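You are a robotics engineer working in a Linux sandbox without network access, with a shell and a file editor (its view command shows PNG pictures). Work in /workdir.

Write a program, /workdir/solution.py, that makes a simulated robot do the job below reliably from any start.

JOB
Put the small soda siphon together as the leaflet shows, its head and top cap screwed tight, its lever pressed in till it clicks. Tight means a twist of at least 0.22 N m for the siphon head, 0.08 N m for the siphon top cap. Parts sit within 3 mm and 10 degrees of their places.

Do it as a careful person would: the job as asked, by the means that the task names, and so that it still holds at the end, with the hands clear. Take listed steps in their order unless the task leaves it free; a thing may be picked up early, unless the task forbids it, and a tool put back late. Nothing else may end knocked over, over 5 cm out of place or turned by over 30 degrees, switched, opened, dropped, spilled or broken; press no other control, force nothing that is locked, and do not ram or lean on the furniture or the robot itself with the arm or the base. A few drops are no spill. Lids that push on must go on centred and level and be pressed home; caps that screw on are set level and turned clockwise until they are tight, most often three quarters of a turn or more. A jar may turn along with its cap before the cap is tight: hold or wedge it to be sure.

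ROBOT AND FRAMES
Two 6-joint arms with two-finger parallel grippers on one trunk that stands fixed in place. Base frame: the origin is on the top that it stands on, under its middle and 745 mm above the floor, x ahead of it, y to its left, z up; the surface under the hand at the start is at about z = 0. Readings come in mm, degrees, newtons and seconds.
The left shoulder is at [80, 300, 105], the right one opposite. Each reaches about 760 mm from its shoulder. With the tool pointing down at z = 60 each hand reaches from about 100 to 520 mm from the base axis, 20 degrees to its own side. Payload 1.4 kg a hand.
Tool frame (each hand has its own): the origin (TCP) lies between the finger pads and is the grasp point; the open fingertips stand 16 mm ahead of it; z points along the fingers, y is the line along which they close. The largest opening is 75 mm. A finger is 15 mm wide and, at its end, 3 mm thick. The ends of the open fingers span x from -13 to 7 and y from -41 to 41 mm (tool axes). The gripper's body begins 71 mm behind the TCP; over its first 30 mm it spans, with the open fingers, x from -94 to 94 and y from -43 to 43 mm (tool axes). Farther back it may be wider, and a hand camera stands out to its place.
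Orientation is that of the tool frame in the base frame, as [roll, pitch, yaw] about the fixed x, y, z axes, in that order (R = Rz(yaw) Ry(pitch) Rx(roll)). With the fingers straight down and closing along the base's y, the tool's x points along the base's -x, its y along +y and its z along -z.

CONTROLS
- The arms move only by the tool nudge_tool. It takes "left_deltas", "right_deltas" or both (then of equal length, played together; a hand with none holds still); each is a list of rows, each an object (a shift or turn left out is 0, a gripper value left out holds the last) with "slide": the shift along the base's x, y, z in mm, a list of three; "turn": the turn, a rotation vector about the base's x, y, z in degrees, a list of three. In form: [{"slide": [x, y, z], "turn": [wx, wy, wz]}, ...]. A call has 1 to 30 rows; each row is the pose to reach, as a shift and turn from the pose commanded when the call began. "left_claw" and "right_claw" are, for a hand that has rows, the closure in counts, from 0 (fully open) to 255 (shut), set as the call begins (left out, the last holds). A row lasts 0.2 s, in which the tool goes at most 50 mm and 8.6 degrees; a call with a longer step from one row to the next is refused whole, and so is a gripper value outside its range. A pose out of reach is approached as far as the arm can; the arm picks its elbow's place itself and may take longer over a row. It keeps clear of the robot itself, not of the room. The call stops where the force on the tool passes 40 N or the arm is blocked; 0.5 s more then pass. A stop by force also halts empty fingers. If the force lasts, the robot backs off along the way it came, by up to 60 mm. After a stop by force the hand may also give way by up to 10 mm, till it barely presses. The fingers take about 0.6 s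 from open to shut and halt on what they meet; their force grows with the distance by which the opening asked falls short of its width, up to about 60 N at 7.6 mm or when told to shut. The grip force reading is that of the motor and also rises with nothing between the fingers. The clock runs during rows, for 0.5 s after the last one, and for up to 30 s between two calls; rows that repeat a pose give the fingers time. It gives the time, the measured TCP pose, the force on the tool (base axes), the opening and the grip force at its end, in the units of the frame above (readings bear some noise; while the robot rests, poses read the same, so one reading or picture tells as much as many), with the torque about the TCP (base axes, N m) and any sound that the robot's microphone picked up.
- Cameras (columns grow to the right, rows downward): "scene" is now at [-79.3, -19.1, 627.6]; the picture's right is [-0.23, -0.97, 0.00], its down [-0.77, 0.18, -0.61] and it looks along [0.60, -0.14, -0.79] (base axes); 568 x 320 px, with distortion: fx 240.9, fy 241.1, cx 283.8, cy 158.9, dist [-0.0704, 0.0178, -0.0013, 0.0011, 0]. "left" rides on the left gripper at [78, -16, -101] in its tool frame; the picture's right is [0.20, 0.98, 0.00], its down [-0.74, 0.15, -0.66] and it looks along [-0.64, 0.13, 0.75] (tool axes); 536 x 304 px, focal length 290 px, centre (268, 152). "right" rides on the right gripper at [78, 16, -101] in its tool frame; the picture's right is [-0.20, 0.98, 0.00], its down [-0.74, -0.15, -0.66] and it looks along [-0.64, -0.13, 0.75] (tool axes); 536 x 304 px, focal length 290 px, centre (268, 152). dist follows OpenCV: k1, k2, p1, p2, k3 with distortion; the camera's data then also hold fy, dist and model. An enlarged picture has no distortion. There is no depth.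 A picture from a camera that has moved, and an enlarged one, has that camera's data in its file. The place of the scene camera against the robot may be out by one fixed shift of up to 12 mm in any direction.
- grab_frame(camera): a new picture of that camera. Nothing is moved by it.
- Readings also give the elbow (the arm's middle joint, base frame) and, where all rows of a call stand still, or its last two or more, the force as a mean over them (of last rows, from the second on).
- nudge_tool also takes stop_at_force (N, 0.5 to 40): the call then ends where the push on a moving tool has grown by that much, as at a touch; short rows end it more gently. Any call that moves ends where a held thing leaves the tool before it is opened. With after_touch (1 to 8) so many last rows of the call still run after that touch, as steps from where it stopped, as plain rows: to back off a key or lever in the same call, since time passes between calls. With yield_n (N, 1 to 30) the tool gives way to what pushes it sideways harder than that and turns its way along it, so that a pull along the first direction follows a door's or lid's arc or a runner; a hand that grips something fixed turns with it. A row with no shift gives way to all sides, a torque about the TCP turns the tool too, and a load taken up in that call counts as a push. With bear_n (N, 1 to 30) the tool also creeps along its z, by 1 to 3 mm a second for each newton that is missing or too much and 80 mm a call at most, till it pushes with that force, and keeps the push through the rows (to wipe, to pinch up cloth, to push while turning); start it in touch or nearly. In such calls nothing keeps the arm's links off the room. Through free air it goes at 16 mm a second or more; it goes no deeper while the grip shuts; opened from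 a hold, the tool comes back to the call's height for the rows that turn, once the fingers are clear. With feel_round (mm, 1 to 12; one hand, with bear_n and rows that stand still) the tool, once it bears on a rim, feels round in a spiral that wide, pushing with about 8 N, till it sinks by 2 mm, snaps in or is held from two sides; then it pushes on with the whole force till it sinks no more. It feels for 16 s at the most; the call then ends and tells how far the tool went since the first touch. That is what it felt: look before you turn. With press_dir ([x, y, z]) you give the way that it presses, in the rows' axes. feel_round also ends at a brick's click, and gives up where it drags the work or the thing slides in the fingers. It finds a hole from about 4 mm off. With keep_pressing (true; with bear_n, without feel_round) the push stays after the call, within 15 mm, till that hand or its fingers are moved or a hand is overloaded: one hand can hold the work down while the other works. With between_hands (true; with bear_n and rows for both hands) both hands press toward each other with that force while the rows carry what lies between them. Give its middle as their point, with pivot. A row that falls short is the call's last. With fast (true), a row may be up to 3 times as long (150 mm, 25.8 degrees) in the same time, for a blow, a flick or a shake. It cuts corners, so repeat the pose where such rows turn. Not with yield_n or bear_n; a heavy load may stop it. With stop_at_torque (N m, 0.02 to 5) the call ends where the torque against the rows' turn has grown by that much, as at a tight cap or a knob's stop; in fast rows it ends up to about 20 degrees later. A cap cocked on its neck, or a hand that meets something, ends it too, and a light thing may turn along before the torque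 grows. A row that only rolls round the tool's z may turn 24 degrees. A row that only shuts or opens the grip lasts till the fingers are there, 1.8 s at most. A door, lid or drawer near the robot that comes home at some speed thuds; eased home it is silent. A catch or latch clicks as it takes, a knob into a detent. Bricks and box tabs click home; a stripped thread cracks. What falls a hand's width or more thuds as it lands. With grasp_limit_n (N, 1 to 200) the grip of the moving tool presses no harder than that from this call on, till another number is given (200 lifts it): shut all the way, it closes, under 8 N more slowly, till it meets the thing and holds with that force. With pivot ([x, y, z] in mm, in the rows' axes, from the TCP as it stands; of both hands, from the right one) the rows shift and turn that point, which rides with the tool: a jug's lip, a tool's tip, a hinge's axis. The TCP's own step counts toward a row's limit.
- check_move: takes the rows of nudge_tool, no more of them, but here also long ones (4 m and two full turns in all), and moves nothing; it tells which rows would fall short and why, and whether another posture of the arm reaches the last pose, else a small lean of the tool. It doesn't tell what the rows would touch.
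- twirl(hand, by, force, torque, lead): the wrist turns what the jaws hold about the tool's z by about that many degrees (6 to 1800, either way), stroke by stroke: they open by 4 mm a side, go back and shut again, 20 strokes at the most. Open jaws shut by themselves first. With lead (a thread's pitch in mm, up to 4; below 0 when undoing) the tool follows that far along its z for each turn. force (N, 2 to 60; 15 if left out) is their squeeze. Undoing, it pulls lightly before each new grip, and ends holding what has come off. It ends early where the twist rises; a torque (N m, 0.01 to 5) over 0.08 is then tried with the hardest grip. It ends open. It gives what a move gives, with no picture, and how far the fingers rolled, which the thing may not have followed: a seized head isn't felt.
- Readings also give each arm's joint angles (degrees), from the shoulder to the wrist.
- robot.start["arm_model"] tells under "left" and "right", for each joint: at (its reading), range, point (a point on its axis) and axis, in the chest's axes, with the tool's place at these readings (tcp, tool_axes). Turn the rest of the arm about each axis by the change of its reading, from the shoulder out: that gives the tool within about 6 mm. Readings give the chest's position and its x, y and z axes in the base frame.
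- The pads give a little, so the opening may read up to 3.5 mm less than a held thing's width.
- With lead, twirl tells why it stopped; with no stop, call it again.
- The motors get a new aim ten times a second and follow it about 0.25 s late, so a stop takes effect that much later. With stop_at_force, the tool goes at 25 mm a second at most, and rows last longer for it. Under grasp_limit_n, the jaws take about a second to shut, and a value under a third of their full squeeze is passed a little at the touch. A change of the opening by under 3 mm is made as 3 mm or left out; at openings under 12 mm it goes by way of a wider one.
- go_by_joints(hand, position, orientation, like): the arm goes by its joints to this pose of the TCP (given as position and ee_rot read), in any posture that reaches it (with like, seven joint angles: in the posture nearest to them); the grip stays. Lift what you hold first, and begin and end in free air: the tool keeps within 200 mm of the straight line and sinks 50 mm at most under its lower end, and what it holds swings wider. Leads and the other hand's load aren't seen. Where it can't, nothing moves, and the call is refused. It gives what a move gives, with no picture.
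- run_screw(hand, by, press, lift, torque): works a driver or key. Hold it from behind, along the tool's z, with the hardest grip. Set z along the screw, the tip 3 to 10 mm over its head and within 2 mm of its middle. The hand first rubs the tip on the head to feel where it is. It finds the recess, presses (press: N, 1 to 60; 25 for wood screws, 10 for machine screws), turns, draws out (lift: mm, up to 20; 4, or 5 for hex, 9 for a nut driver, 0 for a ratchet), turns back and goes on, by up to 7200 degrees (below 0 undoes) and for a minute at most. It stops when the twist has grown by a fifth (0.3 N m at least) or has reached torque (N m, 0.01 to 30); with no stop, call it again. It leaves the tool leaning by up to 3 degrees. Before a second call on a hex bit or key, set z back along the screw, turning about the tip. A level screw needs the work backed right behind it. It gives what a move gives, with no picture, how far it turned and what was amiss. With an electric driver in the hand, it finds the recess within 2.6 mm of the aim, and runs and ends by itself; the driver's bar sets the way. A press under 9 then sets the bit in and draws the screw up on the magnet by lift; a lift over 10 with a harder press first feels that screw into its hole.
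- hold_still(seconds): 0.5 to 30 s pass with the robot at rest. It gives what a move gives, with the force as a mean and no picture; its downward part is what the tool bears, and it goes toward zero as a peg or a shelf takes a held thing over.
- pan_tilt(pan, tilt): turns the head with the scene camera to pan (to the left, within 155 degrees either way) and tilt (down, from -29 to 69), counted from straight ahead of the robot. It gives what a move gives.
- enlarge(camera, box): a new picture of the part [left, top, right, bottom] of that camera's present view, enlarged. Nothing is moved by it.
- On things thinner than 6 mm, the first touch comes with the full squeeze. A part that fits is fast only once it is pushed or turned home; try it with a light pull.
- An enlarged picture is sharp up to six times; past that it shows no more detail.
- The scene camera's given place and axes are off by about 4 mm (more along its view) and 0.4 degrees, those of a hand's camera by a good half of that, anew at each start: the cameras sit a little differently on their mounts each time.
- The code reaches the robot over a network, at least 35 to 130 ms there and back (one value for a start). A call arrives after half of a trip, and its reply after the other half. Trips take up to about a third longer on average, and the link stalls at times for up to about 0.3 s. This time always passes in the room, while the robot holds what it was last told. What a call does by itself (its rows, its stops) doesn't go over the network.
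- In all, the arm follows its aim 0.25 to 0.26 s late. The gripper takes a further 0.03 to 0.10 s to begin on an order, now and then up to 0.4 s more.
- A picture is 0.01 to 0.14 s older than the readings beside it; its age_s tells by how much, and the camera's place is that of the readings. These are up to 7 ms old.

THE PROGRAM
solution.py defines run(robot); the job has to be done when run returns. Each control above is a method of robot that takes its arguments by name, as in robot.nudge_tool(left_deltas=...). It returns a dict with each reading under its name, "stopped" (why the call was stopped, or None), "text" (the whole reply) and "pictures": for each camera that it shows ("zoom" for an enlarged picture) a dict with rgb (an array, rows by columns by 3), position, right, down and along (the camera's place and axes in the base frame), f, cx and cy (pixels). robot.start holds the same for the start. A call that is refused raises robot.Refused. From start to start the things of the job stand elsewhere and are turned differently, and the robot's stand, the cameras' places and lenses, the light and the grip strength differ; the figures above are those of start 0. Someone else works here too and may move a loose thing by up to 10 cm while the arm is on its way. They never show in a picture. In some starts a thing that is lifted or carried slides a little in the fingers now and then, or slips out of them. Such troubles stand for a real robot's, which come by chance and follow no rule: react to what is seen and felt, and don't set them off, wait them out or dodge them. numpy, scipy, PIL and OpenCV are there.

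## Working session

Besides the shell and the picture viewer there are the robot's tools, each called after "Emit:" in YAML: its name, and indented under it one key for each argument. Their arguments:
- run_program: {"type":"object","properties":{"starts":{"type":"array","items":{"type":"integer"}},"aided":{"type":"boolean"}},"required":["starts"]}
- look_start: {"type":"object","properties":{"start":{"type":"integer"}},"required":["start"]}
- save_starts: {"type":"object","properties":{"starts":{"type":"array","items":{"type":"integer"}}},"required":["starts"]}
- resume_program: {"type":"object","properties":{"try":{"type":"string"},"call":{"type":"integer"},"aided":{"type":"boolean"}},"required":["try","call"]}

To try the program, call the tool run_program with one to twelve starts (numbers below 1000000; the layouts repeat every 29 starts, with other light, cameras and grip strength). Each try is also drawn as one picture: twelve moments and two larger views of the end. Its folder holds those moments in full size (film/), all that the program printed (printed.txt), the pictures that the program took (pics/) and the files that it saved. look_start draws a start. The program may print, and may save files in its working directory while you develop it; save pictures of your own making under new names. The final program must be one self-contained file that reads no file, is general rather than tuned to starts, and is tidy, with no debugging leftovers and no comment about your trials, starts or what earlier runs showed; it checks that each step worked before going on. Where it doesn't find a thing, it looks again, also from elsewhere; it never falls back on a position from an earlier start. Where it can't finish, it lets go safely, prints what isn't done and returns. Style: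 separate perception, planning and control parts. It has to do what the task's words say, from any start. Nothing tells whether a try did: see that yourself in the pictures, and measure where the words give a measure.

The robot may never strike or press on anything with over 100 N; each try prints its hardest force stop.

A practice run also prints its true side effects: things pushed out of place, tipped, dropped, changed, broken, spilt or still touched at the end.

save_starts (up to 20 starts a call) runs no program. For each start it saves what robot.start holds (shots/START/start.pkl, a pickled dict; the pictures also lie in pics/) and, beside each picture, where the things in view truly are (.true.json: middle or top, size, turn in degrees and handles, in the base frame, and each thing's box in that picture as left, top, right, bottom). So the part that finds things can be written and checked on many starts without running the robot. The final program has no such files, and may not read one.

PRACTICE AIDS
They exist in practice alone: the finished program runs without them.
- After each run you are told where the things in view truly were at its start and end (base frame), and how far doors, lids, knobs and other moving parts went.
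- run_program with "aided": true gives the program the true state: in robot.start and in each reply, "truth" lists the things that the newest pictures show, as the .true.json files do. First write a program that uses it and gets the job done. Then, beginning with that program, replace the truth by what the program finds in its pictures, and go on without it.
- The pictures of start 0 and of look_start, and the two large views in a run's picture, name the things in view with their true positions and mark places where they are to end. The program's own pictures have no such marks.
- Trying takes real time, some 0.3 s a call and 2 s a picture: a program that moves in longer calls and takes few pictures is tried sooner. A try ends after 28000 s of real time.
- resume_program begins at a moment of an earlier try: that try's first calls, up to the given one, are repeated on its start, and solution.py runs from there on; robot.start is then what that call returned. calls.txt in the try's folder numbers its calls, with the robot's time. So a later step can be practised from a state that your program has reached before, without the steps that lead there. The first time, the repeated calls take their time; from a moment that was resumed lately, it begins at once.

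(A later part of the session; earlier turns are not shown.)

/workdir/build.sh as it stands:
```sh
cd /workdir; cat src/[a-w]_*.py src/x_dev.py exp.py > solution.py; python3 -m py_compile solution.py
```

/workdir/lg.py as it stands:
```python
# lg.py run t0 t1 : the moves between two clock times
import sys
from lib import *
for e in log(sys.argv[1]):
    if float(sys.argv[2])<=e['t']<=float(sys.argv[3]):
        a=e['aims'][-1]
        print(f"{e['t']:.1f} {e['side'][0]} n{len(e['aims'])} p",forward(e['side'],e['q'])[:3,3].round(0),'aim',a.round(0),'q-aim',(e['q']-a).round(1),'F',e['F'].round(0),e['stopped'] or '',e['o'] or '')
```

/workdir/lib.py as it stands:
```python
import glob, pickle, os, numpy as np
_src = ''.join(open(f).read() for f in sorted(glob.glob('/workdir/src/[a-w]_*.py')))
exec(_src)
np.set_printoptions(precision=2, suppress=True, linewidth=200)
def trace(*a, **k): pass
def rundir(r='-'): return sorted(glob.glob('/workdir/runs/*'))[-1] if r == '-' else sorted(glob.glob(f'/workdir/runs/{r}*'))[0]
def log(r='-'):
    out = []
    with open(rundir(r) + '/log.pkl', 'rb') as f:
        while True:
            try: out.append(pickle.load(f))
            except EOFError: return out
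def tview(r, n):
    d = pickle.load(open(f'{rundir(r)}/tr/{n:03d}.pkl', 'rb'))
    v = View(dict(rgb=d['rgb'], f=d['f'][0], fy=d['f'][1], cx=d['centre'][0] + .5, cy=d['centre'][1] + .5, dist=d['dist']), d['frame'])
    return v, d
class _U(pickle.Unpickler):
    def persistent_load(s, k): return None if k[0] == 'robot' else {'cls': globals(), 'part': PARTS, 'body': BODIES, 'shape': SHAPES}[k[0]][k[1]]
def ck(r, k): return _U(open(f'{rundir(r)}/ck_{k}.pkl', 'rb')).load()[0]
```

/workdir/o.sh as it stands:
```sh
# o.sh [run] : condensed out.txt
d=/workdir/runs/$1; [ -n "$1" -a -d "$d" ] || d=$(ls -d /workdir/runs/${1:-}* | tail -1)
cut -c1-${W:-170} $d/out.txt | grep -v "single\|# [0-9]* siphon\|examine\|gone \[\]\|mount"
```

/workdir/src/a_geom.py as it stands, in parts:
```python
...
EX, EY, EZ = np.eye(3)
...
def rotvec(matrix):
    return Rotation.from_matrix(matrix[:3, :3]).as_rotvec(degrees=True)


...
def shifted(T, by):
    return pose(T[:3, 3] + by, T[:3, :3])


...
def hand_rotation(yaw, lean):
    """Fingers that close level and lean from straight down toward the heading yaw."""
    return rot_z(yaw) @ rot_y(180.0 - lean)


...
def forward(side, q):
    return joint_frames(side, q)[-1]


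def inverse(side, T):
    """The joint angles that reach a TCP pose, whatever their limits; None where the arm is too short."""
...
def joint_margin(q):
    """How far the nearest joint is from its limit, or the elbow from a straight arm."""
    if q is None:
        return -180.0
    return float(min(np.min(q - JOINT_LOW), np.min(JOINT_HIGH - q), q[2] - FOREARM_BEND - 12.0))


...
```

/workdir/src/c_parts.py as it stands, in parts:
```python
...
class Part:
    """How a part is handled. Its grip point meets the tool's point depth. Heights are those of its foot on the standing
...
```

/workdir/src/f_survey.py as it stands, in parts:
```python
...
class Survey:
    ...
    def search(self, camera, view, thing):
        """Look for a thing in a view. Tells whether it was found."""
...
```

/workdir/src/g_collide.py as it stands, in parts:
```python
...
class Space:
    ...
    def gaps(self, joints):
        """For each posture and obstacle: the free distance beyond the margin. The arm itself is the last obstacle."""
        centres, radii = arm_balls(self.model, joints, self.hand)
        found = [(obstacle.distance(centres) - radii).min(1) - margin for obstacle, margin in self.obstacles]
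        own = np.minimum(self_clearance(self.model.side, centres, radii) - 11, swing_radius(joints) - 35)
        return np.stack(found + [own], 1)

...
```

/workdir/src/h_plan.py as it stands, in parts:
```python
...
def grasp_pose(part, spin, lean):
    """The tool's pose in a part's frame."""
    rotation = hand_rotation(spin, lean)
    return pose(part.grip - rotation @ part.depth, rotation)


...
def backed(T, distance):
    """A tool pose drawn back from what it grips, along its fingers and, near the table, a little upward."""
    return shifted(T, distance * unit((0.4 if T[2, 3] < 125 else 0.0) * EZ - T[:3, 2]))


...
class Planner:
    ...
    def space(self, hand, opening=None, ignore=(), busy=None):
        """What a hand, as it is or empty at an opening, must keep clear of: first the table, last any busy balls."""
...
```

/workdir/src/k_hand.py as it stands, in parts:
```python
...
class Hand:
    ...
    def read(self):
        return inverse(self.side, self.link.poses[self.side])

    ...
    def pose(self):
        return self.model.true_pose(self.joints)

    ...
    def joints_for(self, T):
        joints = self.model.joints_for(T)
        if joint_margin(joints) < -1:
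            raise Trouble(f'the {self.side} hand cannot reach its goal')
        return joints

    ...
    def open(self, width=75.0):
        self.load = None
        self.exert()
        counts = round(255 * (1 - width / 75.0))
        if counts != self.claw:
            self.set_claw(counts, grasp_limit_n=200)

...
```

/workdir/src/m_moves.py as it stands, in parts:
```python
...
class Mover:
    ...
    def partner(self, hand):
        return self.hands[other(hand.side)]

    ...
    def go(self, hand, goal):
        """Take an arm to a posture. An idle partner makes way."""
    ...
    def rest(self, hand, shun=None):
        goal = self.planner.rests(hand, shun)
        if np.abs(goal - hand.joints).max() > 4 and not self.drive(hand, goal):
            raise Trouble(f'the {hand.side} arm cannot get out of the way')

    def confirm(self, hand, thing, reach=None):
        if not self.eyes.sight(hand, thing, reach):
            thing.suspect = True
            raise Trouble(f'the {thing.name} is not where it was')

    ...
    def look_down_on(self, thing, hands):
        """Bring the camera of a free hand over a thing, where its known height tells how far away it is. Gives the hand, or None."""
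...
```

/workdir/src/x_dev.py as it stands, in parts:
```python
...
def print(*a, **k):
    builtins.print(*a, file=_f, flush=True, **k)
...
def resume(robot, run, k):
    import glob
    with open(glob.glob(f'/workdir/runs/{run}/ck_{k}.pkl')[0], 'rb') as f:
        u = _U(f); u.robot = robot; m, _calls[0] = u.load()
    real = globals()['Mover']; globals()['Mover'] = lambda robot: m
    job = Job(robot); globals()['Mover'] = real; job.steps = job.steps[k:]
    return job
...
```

```bash
cd /workdir && python3 - <<'E'
from PIL import Image
import glob
fs=sorted(glob.glob('runs/053_start7/film/*'))
a=Image.open(fs[-1]); print(a.size)
ims=[Image.open(f'runs/053_start7/tr/100.jpg'), a]
W=sum(i.size[0] for i in ims); H=max(i.size[1] for i in ims)
o=Image.new('RGB',(W,H)); x=0
for i in ims: o.paste(i,(x,0)); x+=i.size[0]
o.save('tmp/a.png')
E
grep -n "lever" runs/053_start7/out.txt | cut -c1-140 | head -20
```

```text
(640, 400)
9:  # 8 examine lever c1.00 0.46 n134 [  48.02 -155.25   -0.07] axis [-0.12  0.28]
191:===== STEP 7 put the lever in place: call 343 clock 479.7 real 443 cpu 59
192:lever merits [-99 -99 -99 -99 -99 -99 -99 -99 -99 -99 -99 -99 -99 -99 -99 -99 -99 -99 -99 -99 -99 -99 -99 -99 -99 -99 -99 -99 -99 -99 -9
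193:Trouble: there is no way to grip the lever
194:  gone ['lever']
195:  # 96 examine lever c1.00 0.44 n134 [  54.44 -167.28   -0.03] axis [-0.15  0.27]
196:  # 97 examine lever c1.00 0.50 n127 [  52.86 -166.78    6.96] axis [-4.77 -3.72]
197:  # 98 examine lever c1.00 0.71 n134 [  54.44 -167.22   -0.06] axis [-0.33  0.47]
198:  # 99 examine lever c1.00 0.45 n175 [  48.51 -169.67   -0.16] axis [0.67 1.13]
199:  # 100 sight lever 0.75 n186 [  48.53 -169.83   -0.12] axis [0.47 1.92]
200:lever merits [-99 -99 -99 -99 -99 -99 -99 -99 -99 -99 -99 -99 -99 -99 -99 -99 -99 -99 -99 -99 -99 -99 -99 -99 -99 -99 -99 -99 -99 -99 -9
201:Trouble: there is no way to grip the lever
203:lever merits [-99 -99 -99 -99 -99 -99 -99 -99 -99 -99 -99 -99 -99 -99 -99 -99 -99 -99 -99 -99 -99 -99 -99 -99 -99 -99 -99 -99 -99 -99 -9
204:Trouble: there is no way to grip the lever
206:lever merits [-99 -99 -99 -99 -99 -99 -99 -99 -99 -99 -99 -99 -99 -99 -99 -99 -99 -99 -99 -99 -99 -99 -99 -99 -99 -99 -99 -99 -99 -99 -9
207:Trouble: there is no way to grip the lever
209:lever merits [-99 -99 -99 -99 -99 -99 -99 -99 -99 -99 -99 -99 -99 -99 -99 -99 -99 -99 -99 -99 -99 -99 -99 -99 -99 -99 -99 -99 -99 -99 -9
210:Trouble: there is no way to grip the lever
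212:lever merits [-99 -99 -99 -99 -99 -99 -99 -99 -99 -99 -99 -99 -99 -99 -99 -99 -99 -99 -99 -99 -99 -99 -99 -99 -99 -99 -99 -99 -99 -99 -9
213:Trouble: there is no way to grip the lever
```

View /workdir/tmp/a.png

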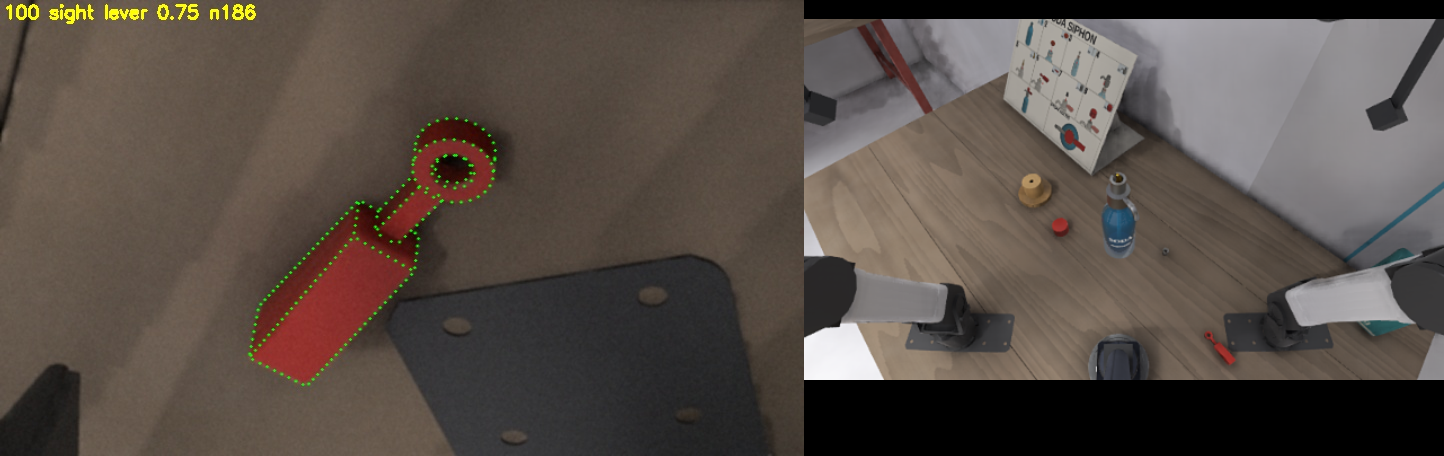

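```bash
cd /workdir && cat > exp.py <<'E'
def run(robot):
    job = resume(robot, '053_start7', 7); m = job.mover; P = m.planner; th = m.world.things['lever']
    m.look_down_on(th, [m.hands['left']]); m.confirm(m.hands['left'], th)
    hand = m.hands['left']
    for opening in (35, 24):
        hand.open(opening)
        for gx in (0, 24, 30, 50):
            for spin in (180, 205, 155):
                for lean in (20, 36, 47):
                    if spin != 180 and gx: continue
                    part = Part('lever', 13.2, (gx, 0, 8), (1, 0, 12), 45, (), opening=opening)
                    for sp in (spin, spin - 180):
                        T = th.T @ grasp_pose(part, sp, lean)
                        q = hand.model.joints_for(T)
                        if joint_margin(q) < 4: continue
                        G = P.space(hand, opening, ('lever',)).gaps(q)[0]
                        start = forward('left', hand.aim)
                        rows = [{'slide': (X[:3, 3] - start[:3, 3]).tolist(), 'turn': rotvec(X[:3, :3] @ start[:3, :3].T).tolist()} for X in [forward('left', hand.model.joints_for(backed(T, d))) for d in (60, 40, 30, 20, 15, 10, 5, 0)]]
                        r = robot.check_move(left_deltas=rows)
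                        print(opening, gx, sp, lean, 'gap', G[[1, 2, 6]].round(), r['text'][:260].replace('\n', ' | '))
E
sh build.sh
```

```text
(no output)
```

Emit:
resume_program:
  try: "053_start7"
  call: 343

```text
start 7: the program crashed; ended at 480 s after 1 calls; force stops 0; side effects: none; picture: runs/054_start7/film.png
truly, at the start (base frame, mm): small siphon bottle middle [246.0, 1.0, 93.0], turned -82.0 degrees; neck seal middle [450.0, 348.0, 6.0], turned 110.0 degrees; dip tube middle [382.0, 203.0, 100.0], turned -102.0 degrees; valve plunger middle [185.0, 119.0, 19.0], turned 19.0 degrees; valve spring middle [224.0, -98.0, 8.0], turned -52.0 degrees; siphon head middle [240.0, 308.0, 13.0], turned 0.0 degrees; siphon lever middle [33.0, -181.0, 7.0], turned -145.0 degrees; siphon top cap middle [282.0, 130.0, 14.0], turned 159.0 degrees; tube stand middle [382.0, 203.0, 25.0], turned -102.0 degrees; siphon leaflet middle [655.0, 146.0, 133.0], turned -136.0 degrees; bicarbonate box middle [95.0, -477.0, 85.0], turned -145.0 degrees
truly, at the end (base frame, mm): small siphon bottle middle [243.0, 0.0, 93.0], turned -83.0 degrees; neck seal middle [243.0, 0.0, 184.0], turned -38.0 degrees; dip tube middle [244.0, 0.0, 113.0], turned -141.0 degrees; valve plunger middle [243.0, 0.0, 224.0], turned 68.0 degrees; valve spring middle [224.0, -98.0, 8.0], turned -52.0 degrees; siphon head middle [227.0, -11.0, 202.0], turned 33.0 degrees; siphon lever middle [33.0, -181.0, 7.0], turned -145.0 degrees; siphon top cap middle [282.0, 130.0, 14.0], turned 159.0 degrees; tube stand middle [382.0, 203.0, 25.0], turned -102.0 degrees
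Traceback (most recent call last):
  File "solution.py", line 3014, in run
    m.look_down_on(th, [m.hands['left']]); m.confirm(m.hands['left'], th)
                                           ~~~~~~~~~^^^^^^^^^^^^^^^^^^^^^
  File "solution.py", line 2242, in confirm
    raise Trouble(f'the {thing.name} is not where it was')
<run_path>.Trouble: the lever is not where it was
```

```bash
cd /workdir && python3 - <<'E'
s=open('exp.py').read()
s=s.replace("    m.look_down_on(th, [m.hands['left']]); m.confirm(m.hands['left'], th)\n","    th.T[:2, 3] = 48.5, -169.8; m.rest(m.hands['right']); m.go(m.hands['left'], m.hands['left'].joints_for(shifted(th.T @ grasp_pose(th.part, 180, 47), (30, 50, 90))))\n")
open('exp.py','w').write(s)
E
sh build.sh
```

```text
(no output)
```

Emit:
resume_program:
  try: "053_start7"
  call: 343

```text
start 7: the program crashed; ended at 483 s after 1 calls; force stops 0; side effects: none; picture: runs/055_start7/film.png
truly, at the start (base frame, mm): small siphon bottle middle [246.0, 1.0, 93.0], turned -82.0 degrees; neck seal middle [450.0, 348.0, 6.0], turned 110.0 degrees; dip tube middle [382.0, 203.0, 100.0], turned -102.0 degrees; valve plunger middle [185.0, 119.0, 19.0], turned 19.0 degrees; valve spring middle [224.0, -98.0, 8.0], turned -52.0 degrees; siphon head middle [240.0, 308.0, 13.0], turned 0.0 degrees; siphon lever middle [33.0, -181.0, 7.0], turned -145.0 degrees; siphon top cap middle [282.0, 130.0, 14.0], turned 159.0 degrees; tube stand middle [382.0, 203.0, 25.0], turned -102.0 degrees; siphon leaflet middle [655.0, 146.0, 133.0], turned -136.0 degrees; bicarbonate box middle [95.0, -477.0, 85.0], turned -145.0 degrees
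truly, at the end (base frame, mm): small siphon bottle middle [243.0, 0.0, 93.0], turned -83.0 degrees; valve plunger middle [243.0, 0.0, 224.0], turned 68.0 degrees; valve spring middle [224.0, -98.0, 8.0], turned -52.0 degrees; siphon head middle [227.0, -11.0, 202.0], turned 33.0 degrees; siphon lever middle [33.0, -181.0, 7.0], turned -145.0 degrees; siphon top cap middle [282.0, 130.0, 14.0], turned 159.0 degrees; tube stand middle [382.0, 203.0, 25.0], turned -102.0 degrees
Traceback (most recent call last):
  File "solution.py", line 3014, in run
    th.T[:2, 3] = 48.5, -169.8; m.rest(m.hands['right']); m.go(m.hands['left'], m.hands['left'].joints_for(shifted(th.T @ grasp_pose(th.part, 180, 47), (30, 50, 90))))
                                                                                ~~~~~~~~~~~~~~~~~~~~~~~~~~^^^^^^^^^^^^^^^^^^^^^^^^^^^^^^^^^^^^^^^^^^^^^^^^^^^^^^^^^^^^
  File "solution.py", line 2070, in joints_for
    raise Trouble(f'the {self.side} hand cannot reach its goal')
<run_path>.Trouble: the left hand cannot reach its goal
```

```bash
cd /workdir && W=330 sh o.sh | head -60
```

```text
(no output)
```

```bash
cd /workdir && sed -i 's/grasp_pose(th.part, 180, 47), (30/grasp_pose(th.part, 0, 47), (30/' exp.py && sh build.sh
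```

```text
(no output)
```

Emit:
resume_program:
  try: "053_start7"
  call: 343

```text
start 7: the program ran to its end; ended at 491 s after 40 calls; force stops 0; side effects: none; picture: runs/056_start7/film.png
truly, at the start (base frame, mm): small siphon bottle middle [246.0, 1.0, 93.0], turned -82.0 degrees; neck seal middle [450.0, 348.0, 6.0], turned 110.0 degrees; dip tube middle [382.0, 203.0, 100.0], turned -102.0 degrees; valve plunger middle [185.0, 119.0, 19.0], turned 19.0 degrees; valve spring middle [224.0, -98.0, 8.0], turned -52.0 degrees; siphon head middle [240.0, 308.0, 13.0], turned 0.0 degrees; siphon lever middle [33.0, -181.0, 7.0], turned -145.0 degrees; siphon top cap middle [282.0, 130.0, 14.0], turned 159.0 degrees; tube stand middle [382.0, 203.0, 25.0], turned -102.0 degrees; siphon leaflet middle [655.0, 146.0, 133.0], turned -136.0 degrees; bicarbonate box middle [95.0, -477.0, 85.0], turned -145.0 degrees
truly, at the end (base frame, mm): small siphon bottle middle [243.0, 0.0, 93.0], turned -83.0 degrees; valve plunger middle [243.0, 0.0, 224.0], turned 68.0 degrees; siphon head middle [227.0, -11.0, 202.0], turned 33.0 degrees; siphon lever middle [33.0, -181.0, 7.0], turned -145.0 degrees; siphon top cap middle [282.0, 130.0, 14.0], turned 159.0 degrees; bicarbonate box middle [95.0, -477.0, 85.0], turned -145.0 degrees
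```

```bash
cd /workdir && W=330 sh o.sh | head -60
```

```text
35 0 0 20 gap [-25.   8. -17.] left hand would fall short: row 2, 3, 4, 5, 6, 7, 8 (row 2: the arm would meet the robot's body; short by 9.0 mm and 0.0 degrees; no clear posture reaches the last pose from here)
35 0 0 36 gap [ -4.  21. -10.] left hand would fall short: row 2, 3, 4, 5, 6, 7, 8 (row 2: the arm would meet the robot's body; short by 5.0 mm and 0.0 degrees; no clear posture reaches the last pose from here)
35 0 0 47 gap [13. 33. -4.] left hand would fall short: row 3, 4, 5, 6, 7, 8 (row 3: the arm would meet the robot's body; short by 7.0 mm and 0.0 degrees; no clear posture reaches the last pose from here)
35 0 25 20 gap [-25.   0. -14.] left hand would fall short: row 3, 4, 5, 6, 7, 8 (row 3: the arm would meet the robot's body; short by 10.0 mm and 0.0 degrees; no clear posture reaches the last pose from here)
35 0 25 36 gap [-17.  25.  -3.] left hand would fall short: row 4, 5, 6, 7, 8 (row 4: the arm would meet the robot's body; short by 4.0 mm and 0.0 degrees; no clear posture reaches the last pose from here)
35 0 25 47 gap [-8. 44.  4.] left hand would fall short: row 6, 7, 8 (row 6: the arm would meet the robot's body; short by 7.0 mm and 0.0 degrees; no clear posture reaches the last pose from here)
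35 0 -25 20 gap [-27.  14. -15.] left hand would fall short: row 2, 3, 4, 5, 6, 7, 8 (row 2: the arm would meet the robot's body; short by 13.0 mm and 0.0 degrees; no clear posture reaches the last pose from here)
35 0 -25 36 gap [ -6.  26. -12.] left hand would fall short: row 2, 3, 4, 5, 6, 7, 8 (row 2: the arm would meet the robot's body; short by 17.0 mm and 0.0 degrees; no clear posture reaches the last pose from here)
35 0 -25 47 gap [ 12.  29. -13.] left hand would fall short: row 2, 3, 4, 5, 6, 7, 8 (row 2: the arm would meet the robot's body; short by 16.0 mm and 0.0 degrees; no clear posture reaches the last pose from here)
35 24 0 20 gap [-30.   5. -25.] left hand would fall short: row 2, 3, 4, 5, 6, 7, 8 (row 2: the arm would meet the robot's body; short by 11.0 mm and 0.0 degrees; no clear posture reaches the last pose from here)
35 24 0 36 gap [-16.   9. -21.] left hand would fall short: row 2, 3, 4, 5, 6, 7, 8 (row 2: the arm would meet the robot's body; short by 15.0 mm and 0.0 degrees; no clear posture reaches the last pose from here)
35 24 0 47 gap [ -1.  18. -19.] left hand would fall short: row 2, 3, 4, 5, 6, 7, 8 (row 2: the arm would meet the robot's body; short by 20.0 mm and 0.0 degrees; no clear posture reaches the last pose from here)
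35 30 0 20 gap [-32.   5. -28.] left hand would fall short: row 2, 3, 4, 5, 6, 7, 8 (row 2: the arm would meet the robot's body; short by 11.0 mm and 0.0 degrees; no clear posture reaches the last pose from here)
35 30 0 36 gap [-19.   7. -25.] left hand would fall short: row 2, 3, 4, 5, 6, 7, 8 (row 2: the arm would meet the robot's body; short by 15.0 mm and 0.0 degrees; no clear posture reaches the last pose from here)
35 30 0 47 gap [ -4.  15. -21.] left hand would fall short: row 2, 3, 4, 5, 6, 7, 8 (row 2: the arm would meet the robot's body; short by 20.0 mm and 0.0 degrees; no clear posture reaches the last pose from here)
35 50 0 20 gap [-38.   5. -26.] left hand would fall short: row 1, 2, 3, 4, 5, 6, 7, 8 (row 1: the arm would meet the other arm; short by 7.0 mm and 2.0 degrees; no clear posture reaches the last pose from here)
35 50 0 36 gap [-29.   5. -27.] left hand would fall short: row 2, 3, 4, 5, 6, 7, 8 (row 2: the arm would meet the robot's body; short by 15.0 mm and 0.0 degrees; no clear posture reaches the last pose from here)
35 50 0 47 gap [-15.   7. -28.] left hand would fall short: row 2, 3, 4, 5, 6, 7, 8 (row 2: the arm would meet the robot's body; short by 20.0 mm and 0.0 degrees; no clear posture reaches the last pose from here)
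24 0 0 20 gap [-25.  13. -13.] left hand would fall short: row 2, 3, 4, 5, 6, 7, 8 (row 2: the arm would meet the robot's body; short by 6.0 mm and 0.0 degrees; no clear posture reaches the last pose from here)
24 0 0 36 gap [-4. 25. -5.] left hand would fall short: row 3, 4, 5, 6, 7, 8 (row 3: the arm would meet the robot's body; short by 7.0 mm and 0.0 degrees; no clear posture reaches the last pose from here)
24 0 0 47 gap [13. 37.  0.] left hand would fall short: row 4, 5, 6, 7, 8 (row 4: the arm would meet the robot's body; short by 9.0 mm and 0.0 degrees; no clear posture reaches the last pose from here)
24 0 25 20 gap [-25.   3. -12.] left hand would fall short: row 3, 4, 5, 6, 7, 8 (row 3: the arm would meet the robot's body; short by 6.0 mm and 0.0 degrees; no clear posture reaches the last pose from here)
24 0 25 36 gap [-17.  27.  -1.] left hand would fall short: row 5, 6, 7, 8 (row 5: the arm would meet the robot's body; short by 5.0 mm and 0.0 degrees; no clear posture reaches the last pose from here)
24 0 25 47 gap [-8. 46.  6.] left hand would fall short: row 7, 8 (row 7: the arm would meet the robot's body; short by 5.0 mm and 0.0 degrees; no clear posture reaches the last pose from here)
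24 0 -25 20 gap [-27.  14. -12.] left hand would fall short: row 2, 3, 4, 5, 6, 7, 8 (row 2: the arm would meet the robot's body; short by 11.0 mm and 0.0 degrees; no clear posture reaches the last pose from here)
24 0 -25 36 gap [-6. 26. -9.] left hand would fall short: row 2, 3, 4, 5, 6, 7, 8 (row 2: the arm would meet the robot's body; short by 11.0 mm and 0.0 degrees; no clear posture reaches the last pose from here)
24 0 -25 47 gap [12. 34. -9.] left hand would fall short: row 2, 3, 4, 5, 6, 7, 8 (row 2: the arm would meet the robot's body; short by 10.0 mm and 0.0 degrees; no clear posture reaches the last pose from here)
24 24 0 20 gap [-30.   6. -21.] left hand would fall short: row 2, 3, 4, 5, 6, 7, 8 (row 2: the arm would meet the robot's body; short by 11.0 mm and 0.0 degrees; no clear posture reaches the last pose from here)
24 24 0 36 gap [-16.  15. -19.] left hand would fall short: row 2, 3, 4, 5, 6, 7, 8 (row 2: the arm would meet the robot's body; short by 15.0 mm and 0.0 degrees; no clear posture reaches the last pose from here)
24 24 0 47 gap [ -1.  23. -15.] left hand would fall short: row 2, 3, 4, 5, 6, 7, 8 (row 2: the arm would meet the robot's body; short by 16.0 mm and 0.0 degrees; no clear posture reaches the last pose from here)
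24 30 0 20 gap [-32.   5. -24.] left hand would fall short: row 2, 3, 4, 5, 6, 7, 8 (row 2: the arm would meet the robot's body; short by 11.0 mm and 0.0 degrees; no clear posture reaches the last pose from here)
24 30 0 36 gap [-19.  13. -20.] left hand would fall short: row 2, 3, 4, 5, 6, 7, 8 (row 2: the arm would meet the robot's body; short by 15.0 mm and 0.0 degrees; no clear posture reaches the last pose from here)
24 30 0 47 gap [ -4.  20. -19.] left hand would fall short: row 2, 3, 4, 5, 6, 7, 8 (row 2: the arm would meet the robot's body; short by 20.0 mm and 0.0 degrees; no clear posture reaches the last pose from here)
24 50 0 20 gap [-38.   6. -22.] left hand would fall short: row 1, 2, 3, 4, 5, 6, 7, 8 (row 1: the arm would meet the other arm; short by 7.0 mm and 2.0 degrees; no clear posture reaches the last pose from here)
24 50 0 36 gap [-29.   7. -24.] left hand would fall short: row 2, 3, 4, 5, 6, 7, 8 (row 2: the arm would meet the robot's body; short by 15.0 mm and 0.0 degrees; no clear posture reaches the last pose from here)
24 50 0 47 gap [-15.  13. -24.] left hand would fall short: row 2, 3, 4, 5, 6, 7, 8 (row 2: the arm would meet the robot's body; short by 20.0 mm and 0.0 degrees; no clear posture reaches the last pose from here)
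```

```bash
cd /workdir && cat > exp.py <<'E'
import re
def run(robot):
    job = resume(robot, '053_start7', 7); m = job.mover; P = m.planner; th = m.world.things['lever']
    th.T[:2, 3] = 48.5, -169.8
    out = []
    for side, home, ways in (('left', pose((110, -100, 90), hand_rotation(-114, 47)), [(-90, 47), (-90, 25), (-114, 47), (-70, 47), (-139, 47)]),
                             ('right', pose((130, -110, 90), hand_rotation(41, -30)), [(41, -30), (41, -10), (70, -30), (90, -30), (90, -10), (90, -40), (110, -30), (0, -30)])):
        hand = m.hands[side]
        m.rest(m.partner(hand)); m.go(hand, hand.joints_for(home))
        for opening in (35, 20, 0):
            hand.open(opening)
            for yaw, lean in ways:
                for x, z in ((50, 16), (50, 50), (50, 90), (10, 16)):
                    if opening != 20 and (x, z) != (50, 16): continue
                    R = hand_rotation(yaw, lean)
                    a, b = pose((x + 20, -110, z), R), pose((x, -135, z), R); c = pose((x, -215, z), R)
                    start = forward(side, hand.aim)
                    rows = [{'slide': (X[:3, 3] - start[:3, 3]).tolist(), 'turn': rotvec(X[:3, :3] @ start[:3, :3].T).tolist()} for X in (a, b, c)]
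                    t = robot.check_move(**{side + '_deltas': rows})['text']
                    k = re.search(r'row (\d): (.*?); short by ([\d.]+)', t)
                    if k and k.group(1) == '3':
                        T = shifted(c, EY * float(k.group(3))); q = inverse(side, T)
                        G = P.space(hand, opening, ('lever',)).gaps(q)[0]
                        print(side, opening, yaw, lean, x, z, 'y', T[1, 3], k.group(2)[-18:], 'gaps', G[[2, 6, -1]].round()); out.append((side, opening, T))
                    else: print(side, opening, yaw, lean, x, z, t[:120])
    pickle.dump(out, open('probe.pkl', 'wb'))
E
sh build.sh
```

```text
(no output)
```

Emit:
resume_program:
  try: "053_start7"
  call: 343

```text
start 7: the program ran to its end; ended at 504 s after 88 calls; force stops 0; side effects: none; picture: runs/057_start7/film.png
truly, at the start (base frame, mm): small siphon bottle middle [246.0, 1.0, 93.0], turned -82.0 degrees; neck seal middle [450.0, 348.0, 6.0], turned 110.0 degrees; dip tube middle [382.0, 203.0, 100.0], turned -102.0 degrees; valve plunger middle [185.0, 119.0, 19.0], turned 19.0 degrees; valve spring middle [224.0, -98.0, 8.0], turned -52.0 degrees; siphon head middle [240.0, 308.0, 13.0], turned 0.0 degrees; siphon lever middle [33.0, -181.0, 7.0], turned -145.0 degrees; siphon top cap middle [282.0, 130.0, 14.0], turned 159.0 degrees; tube stand middle [382.0, 203.0, 25.0], turned -102.0 degrees; siphon leaflet middle [655.0, 146.0, 133.0], turned -136.0 degrees; bicarbonate box middle [95.0, -477.0, 85.0], turned -145.0 degrees
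truly, at the end (base frame, mm): small siphon bottle middle [140.0, 92.0, 32.0], turned 65.0 degrees; valve plunger middle [20.0, 154.0, 30.0], turned -101.0 degrees; siphon head middle [37.0, 130.0, 45.0], turned 63.0 degrees; siphon lever middle [33.0, -181.0, 7.0], turned -145.0 degrees; siphon top cap middle [282.0, 130.0, 14.0], turned 159.0 degrees; bicarbonate box middle [95.0, -477.0, 85.0], turned -145.0 degrees; tube stand middle [382.0, 203.0, 25.0], turned -102.0 degrees
```

```bash
cd /workdir && W=150 sh o.sh | head -90
```

```text
left 35 -90 47 50 16 left hand would fall short: row 1, 2, 3 (row 1: the arm would meet the robot's body; short by 11.0 mm and 3.0 degrees; n
left 35 -90 25 50 16 left hand would fall short: row 2, 3 (row 2: the arm would meet the robot's body; short by 24.0 mm and 0.0 degrees; no c
left 35 -114 47 50 16 y -164.0 t the robot's body gaps [ 47.   8. 219.]
left 35 -70 47 50 16 left hand would fall short: row 1, 2, 3 (row 1: the arm would meet the robot's body; short by 34.0 mm and 17.0 degrees; 
left 35 -139 47 50 16 y -157.0 t the robot's body gaps [ 46.   8. 222.]
left 20 -90 47 50 16 left hand would fall short: row 1, 2, 3 (row 1: the arm would meet the robot's body; short by 11.0 mm and 3.0 degrees; n
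left 20 -90 47 50 50 left hand would fall short: row 2, 3 (row 2: the arm would meet the robot's body; short by 23.0 mm and 0.0 degrees; no c
left 20 -90 47 50 90 left hand would fall short: row 2, 3 (row 2: the arm would meet the robot's body; short by 11.0 mm and 0.0 degrees; anot
left 20 -90 47 10 16 left hand would fall short: row 1, 2, 3 (row 1: the arm would meet the robot's body; short by 41.0 mm and 9.0 degrees; n
left 20 -90 25 50 16 left hand would fall short: row 2, 3 (row 2: the arm would meet the robot's body; short by 24.0 mm and 0.0 degrees; no c
left 20 -90 25 50 50 left hand would fall short: row 2, 3 (row 2: the arm would meet the robot's body; short by 5.0 mm and 0.0 degrees; no cl
left 20 -90 25 50 90 y -202.0 meet the other arm gaps [  6.   1. 157.]
left 20 -90 25 10 16 left hand would fall short: row 1, 2, 3 (row 1: the arm would meet the robot's body; short by 28.0 mm and 8.0 degrees; n
left 20 -114 47 50 16 y -166.0 t the robot's body gaps [ 48.   9. 219.]
left 20 -114 47 50 50 y -165.0 t the robot's body gaps [ 48.  13. 223.]
left 20 -114 47 50 90 every row is in reach
left 20 -114 47 10 16 left hand would fall short: row 2, 3 (row 2: the arm would meet the robot's body; short by 27.0 mm and 0.0 degrees; no c
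left 20 -70 47 50 16 left hand would fall short: row 1, 2, 3 (row 1: the arm would meet the robot's body; short by 34.0 mm and 17.0 degrees; 
left 20 -70 47 50 50 left hand would fall short: row 1, 2, 3 (row 1: the arm would meet the robot's body; short by 16.0 mm and 11.0 degrees; 
left 20 -70 47 50 90 left hand would fall short: row 1, 2, 3 (row 1: the arm would meet the robot's body; short by 9.0 mm and 10.0 degrees; a
left 20 -70 47 10 16 left hand would fall short: row 1, 2, 3 (row 1: the arm would meet the robot's body; short by 50.0 mm and 20.0 degrees; 
left 20 -139 47 50 16 y -163.0 t the robot's body gaps [ 45.   8. 222.]
left 20 -139 47 50 50 y -166.0 t the robot's body gaps [ 42.  10. 217.]
left 20 -139 47 50 90 every row is in reach
left 20 -139 47 10 16 y -181.0 t the robot's body gaps [ 36.  -6. 224.]
left 0 -90 47 50 16 left hand would fall short: row 1, 2, 3 (row 1: the arm would meet the robot's body; short by 11.0 mm and 3.0 degrees; n
left 0 -90 25 50 16 left hand would fall short: row 2, 3 (row 2: the arm would meet the robot's body; short by 24.0 mm and 0.0 degrees; no c
left 0 -114 47 50 16 y -171.0 t the robot's body gaps [ 46.   8. 220.]
left 0 -70 47 50 16 left hand would fall short: row 1, 2, 3 (row 1: the arm would meet the robot's body; short by 34.0 mm and 17.0 degrees; 
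left 0 -139 47 50 16 y -172.0 t the robot's body gaps [ 44.   6. 221.]
  SOUND 350 thud
right 35 41 -30 50 16 y -168.0 t the robot's body gaps [260.  -9.  42.]
right 35 41 -10 50 16 y -160.0 t the robot's body gaps [265.  -1.  46.]
right 35 70 -30 50 16 right hand would fall short: row 2, 3 (row 2: the arm would meet the robot's body; short by 13.0 mm and 0.0 degrees; no 
right 35 90 -30 50 16 right hand would fall short: row 1, 2, 3 (row 1: the arm would meet the robot's body; short by 18.0 mm and 10.0 degrees;
right 35 90 -10 50 16 right hand would fall short: row 1, 2, 3 (row 1: the arm would meet the robot's body; short by 5.0 mm and 3.0 degrees; n
right 35 90 -40 50 16 right hand would fall short: row 1, 2, 3 (row 1: the arm would meet the robot's body; short by 18.0 mm and 10.0 degrees;
right 35 110 -30 50 16 right hand would fall short: row 1, 2, 3 (row 1: the arm would meet the robot's body; short by 33.0 mm and 25.0 degrees;
right 35 0 -30 50 16 y -146.0 t the robot's body gaps [332.  -8.  47.]
right 20 41 -30 50 16 y -173.0 t the robot's body gaps [265.  -8.  39.]
right 20 41 -30 50 50 y -168.0 t the robot's body gaps [260.  -3.  48.]
right 20 41 -30 50 90 every row is in reach
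right 20 41 -30 10 16 y -176.0 t the robot's body gaps [253.  -9.  47.]
right 20 41 -10 50 16 y -165.0 t the robot's body gaps [270.  -0.  42.]
right 20 41 -10 50 50 y -170.0 t the robot's body gaps [278.  -5.  45.]
right 20 41 -10 50 90 every row is in reach
right 20 41 -10 10 16 y -175.0 t the robot's body gaps [272. -10.  39.]
right 20 70 -30 50 16 right hand would fall short: row 2, 3 (row 2: the arm would meet the robot's body; short by 12.0 mm and 0.0 degrees; no 
right 20 70 -30 50 50 y -167.0 t the robot's body gaps [209.   1.  28.]
right 20 70 -30 50 90 every row is in reach
right 20 70 -30 10 16 right hand would fall short: row 1, 2, 3 (row 1: the arm would meet the robot's body; short by 22.0 mm and 5.0 degrees; 
right 20 90 -30 50 16 right hand would fall short: row 1, 2, 3 (row 1: the arm would meet the robot's body; short by 16.0 mm and 9.0 degrees; 
right 20 90 -30 50 50 right hand would fall short: row 1, 2, 3 (row 1: the arm would meet the robot's body; short by 3.0 mm and 2.0 degrees; n
right 20 90 -30 50 90 right hand would fall short: row 2 (row 2: the arm would meet the robot's body; short by 29.0 mm and 0.0 degrees; anothe
right 20 90 -30 10 16 right hand would fall short: row 1, 2, 3 (row 1: the arm would meet the robot's body; short by 40.0 mm and 16.0 degrees;
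right 20 90 -10 50 16 right hand would fall short: row 1, 2, 3 (row 1: the arm would meet the robot's body; short by 3.0 mm and 2.0 degrees; n
right 20 90 -10 50 50 y -175.0 t the robot's body gaps [251.  -3. -10.]
right 20 90 -10 50 90 y -211.0 t the robot's body gaps [294.   7. -11.]
right 20 90 -10 10 16 right hand would fall short: row 1, 2, 3 (row 1: the arm would meet the robot's body; short by 30.0 mm and 13.0 degrees;
right 20 90 -40 50 16 right hand would fall short: row 1, 2, 3 (row 1: the arm would meet the robot's body; short by 17.0 mm and 9.0 degrees; 
right 20 90 -40 50 50 right hand would fall short: row 1, 2, 3 (row 1: the arm would meet the robot's body; short by 9.0 mm and 7.0 degrees; n
right 20 90 -40 50 90 right hand would fall short: row 1, 2, 3 (row 1: joint 4 at its end (1 is at the shoulder); short by 39.0 mm and 37.0 de
right 20 90 -40 10 16 right hand would fall short: row 1, 2, 3 (row 1: the arm would meet the robot's body; short by 41.0 mm and 18.0 degrees;
right 20 110 -30 50 16 right hand would fall short: row 1, 2, 3 (row 1: the arm would meet the robot's body; short by 29.0 mm and 22.0 degrees;
right 20 110 -30 50 50 right hand would fall short: row 1, 2, 3 (row 1: the arm would meet the robot's body; short by 16.0 mm and 17.0 degrees;
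right 20 110 -30 50 90 right hand would fall short: row 1, 2, 3 (row 1: the arm would meet the robot's body; short by 10.0 mm and 13.0 degrees;
right 20 110 -30 10 16 right hand would fall short: row 1, 2, 3 (row 1: the arm would meet the robot's body; short by 51.0 mm and 29.0 degrees;
right 20 0 -30 50 16 y -154.0 t the robot's body gaps [341.  -8.  46.]
right 20 0 -30 50 50 y -166.0 t the robot's body gaps [354.  -7.  35.]
right 20 0 -30 50 90 every row is in reach
right 20 0 -30 10 16 y -150.0 t the robot's body gaps [315. -10.  41.]
right 0 41 -30 50 16 y -180.0 t the robot's body gaps [272.  -8.  34.]
right 0 41 -10 50 16 y -172.0 t the robot's body gaps [277.  -0.  36.]
right 0 70 -30 50 16 right hand would fall short: row 2, 3 (row 2: the arm would meet the robot's body; short by 12.0 mm and 0.0 degrees; no 
right 0 90 -30 50 16 right hand would fall short: row 1, 2, 3 (row 1: the arm would meet the robot's body; short by 16.0 mm and 9.0 degrees; 
right 0 90 -10 50 16 right hand would fall short: row 1, 2, 3 (row 1: the arm would meet the robot's body; short by 3.0 mm and 2.0 degrees; n
right 0 90 -40 50 16 right hand would fall short: row 1, 2, 3 (row 1: the arm would meet the robot's body; short by 17.0 mm and 9.0 degrees; 
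right 0 110 -30 50 16 right hand would fall short: row 1, 2, 3 (row 1: the arm would meet the robot's body; short by 23.0 mm and 18.0 degrees;
right 0 0 -30 50 16 y -165.0 t the robot's body gaps [353.  -9.  36.]
```

```bash
cd /workdir && grep -v check_move runs/057_start7/calls.txt | tail -22 | cut -c1-160; python3 lg.py 057_start7 0 9999 | cut -c1-200
```

```text
332 467.5 s nudge_tool
333 467.5 s enlarge
334 468.3 s enlarge
335 470.5 s nudge_tool
336 471.6 s nudge_tool
337 472.8 s nudge_tool
338 474.3 s nudge_tool
339 475.1 s nudge_tool
340 476.1 s nudge_tool
341 477.7 s nudge_tool
342 477.8 s enlarge
343 479.7 s hold_still
344 482.7 s nudge_tool
345 485.7 s nudge_tool
346 486.6 s nudge_tool
352 487.8 s nudge_tool
373 489.6 s nudge_tool
379 495.2 s nudge_tool
380 499.1 s nudge_tool
381 500.1 s nudge_tool
390 501.4 s nudge_tool
423 503.8 s nudge_tool
482.7 r n11 p [ 275. -221.  499.] aim [ 20. -14.  40.  80.  -0.  -0.] q-aim [-0.3  0.5 -0.7  0.4 -0.7 -0. ] F [-1.  3. -6.]  
485.7 l n11 p [ 108. -108.   99.] aim [-75.   4. 116.  18.  28.  29.] q-aim [-0.3 -0.5  0.2 -0.3 -0.5 -0.3] F [ 1. -2.  2.]  
486.6 l n1 p [ 108. -107.   98.] aim [-75.   4. 116.  18.  28.  29.] q-aim [-0.3 -0.4  0.2 -0.2 -0.5 -0.2] F [ 0. -1.  0.]  {'left_claw': 136, 'grasp_limit_n': 200}
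487.8 l n1 p [ 108. -107.   98.] aim [-75.   4. 116.  18.  28.  29.] q-aim [-0.3 -0.4  0.3 -0.3 -0.5 -0.3] F [0. 0. 0.]  {'left_claw': 187, 'grasp_limit_n': 200}
489.6 l n1 p [ 109. -107.   98.] aim [-75.   4. 116.  18.  28.  29.] q-aim [-0.3 -0.4  0.3 -0.3 -0.5 -0.3] F [-0. -1.  1.]  {'left_claw': 255, 'grasp_limit_n': 200}
495.2 l n23 p [288. 300. 498.] aim [ -0. -14.  40.  80.   0.   0.] q-aim [-0.2 -0.3  0.6 -0.3 -0.2  0.1] F [-1. -3.  6.]  
499.1 r n17 p [ 122. -103.   88.] aim [ 60.  17. 103.  85. -10.  17.] q-aim [-0.1  0.6  0.2 -0.7 -1.3 -0.4] F [-1. -0. -1.]  
500.1 r n1 p [ 122. -104.   89.] aim [ 60.  17. 103.  85. -10.  17.] q-aim [ 0.   0.2  0.3 -0.6 -0.8 -0.2] F [-0.  0. -0.]  {'right_claw': 136, 'grasp_limit_n': 200}
501.4 r n1 p [ 122. -104.   90.] aim [ 60.  17. 103.  85. -10.  17.] q-aim [ 0.   0.2  0.3 -0.3 -0.8 -0.1] F [-0.  0. -1.]  {'right_claw': 187, 'grasp_limit_n': 200}
503.8 r n1 p [ 122. -105.   90.] aim [ 60.  17. 103.  85. -10.  17.] q-aim [-0.1  0.1  0.4 -0.3 -0.8 -0.1] F [ 0.  1. -1.]  {'right_claw': 255, 'grasp_limit_n': 200}
```

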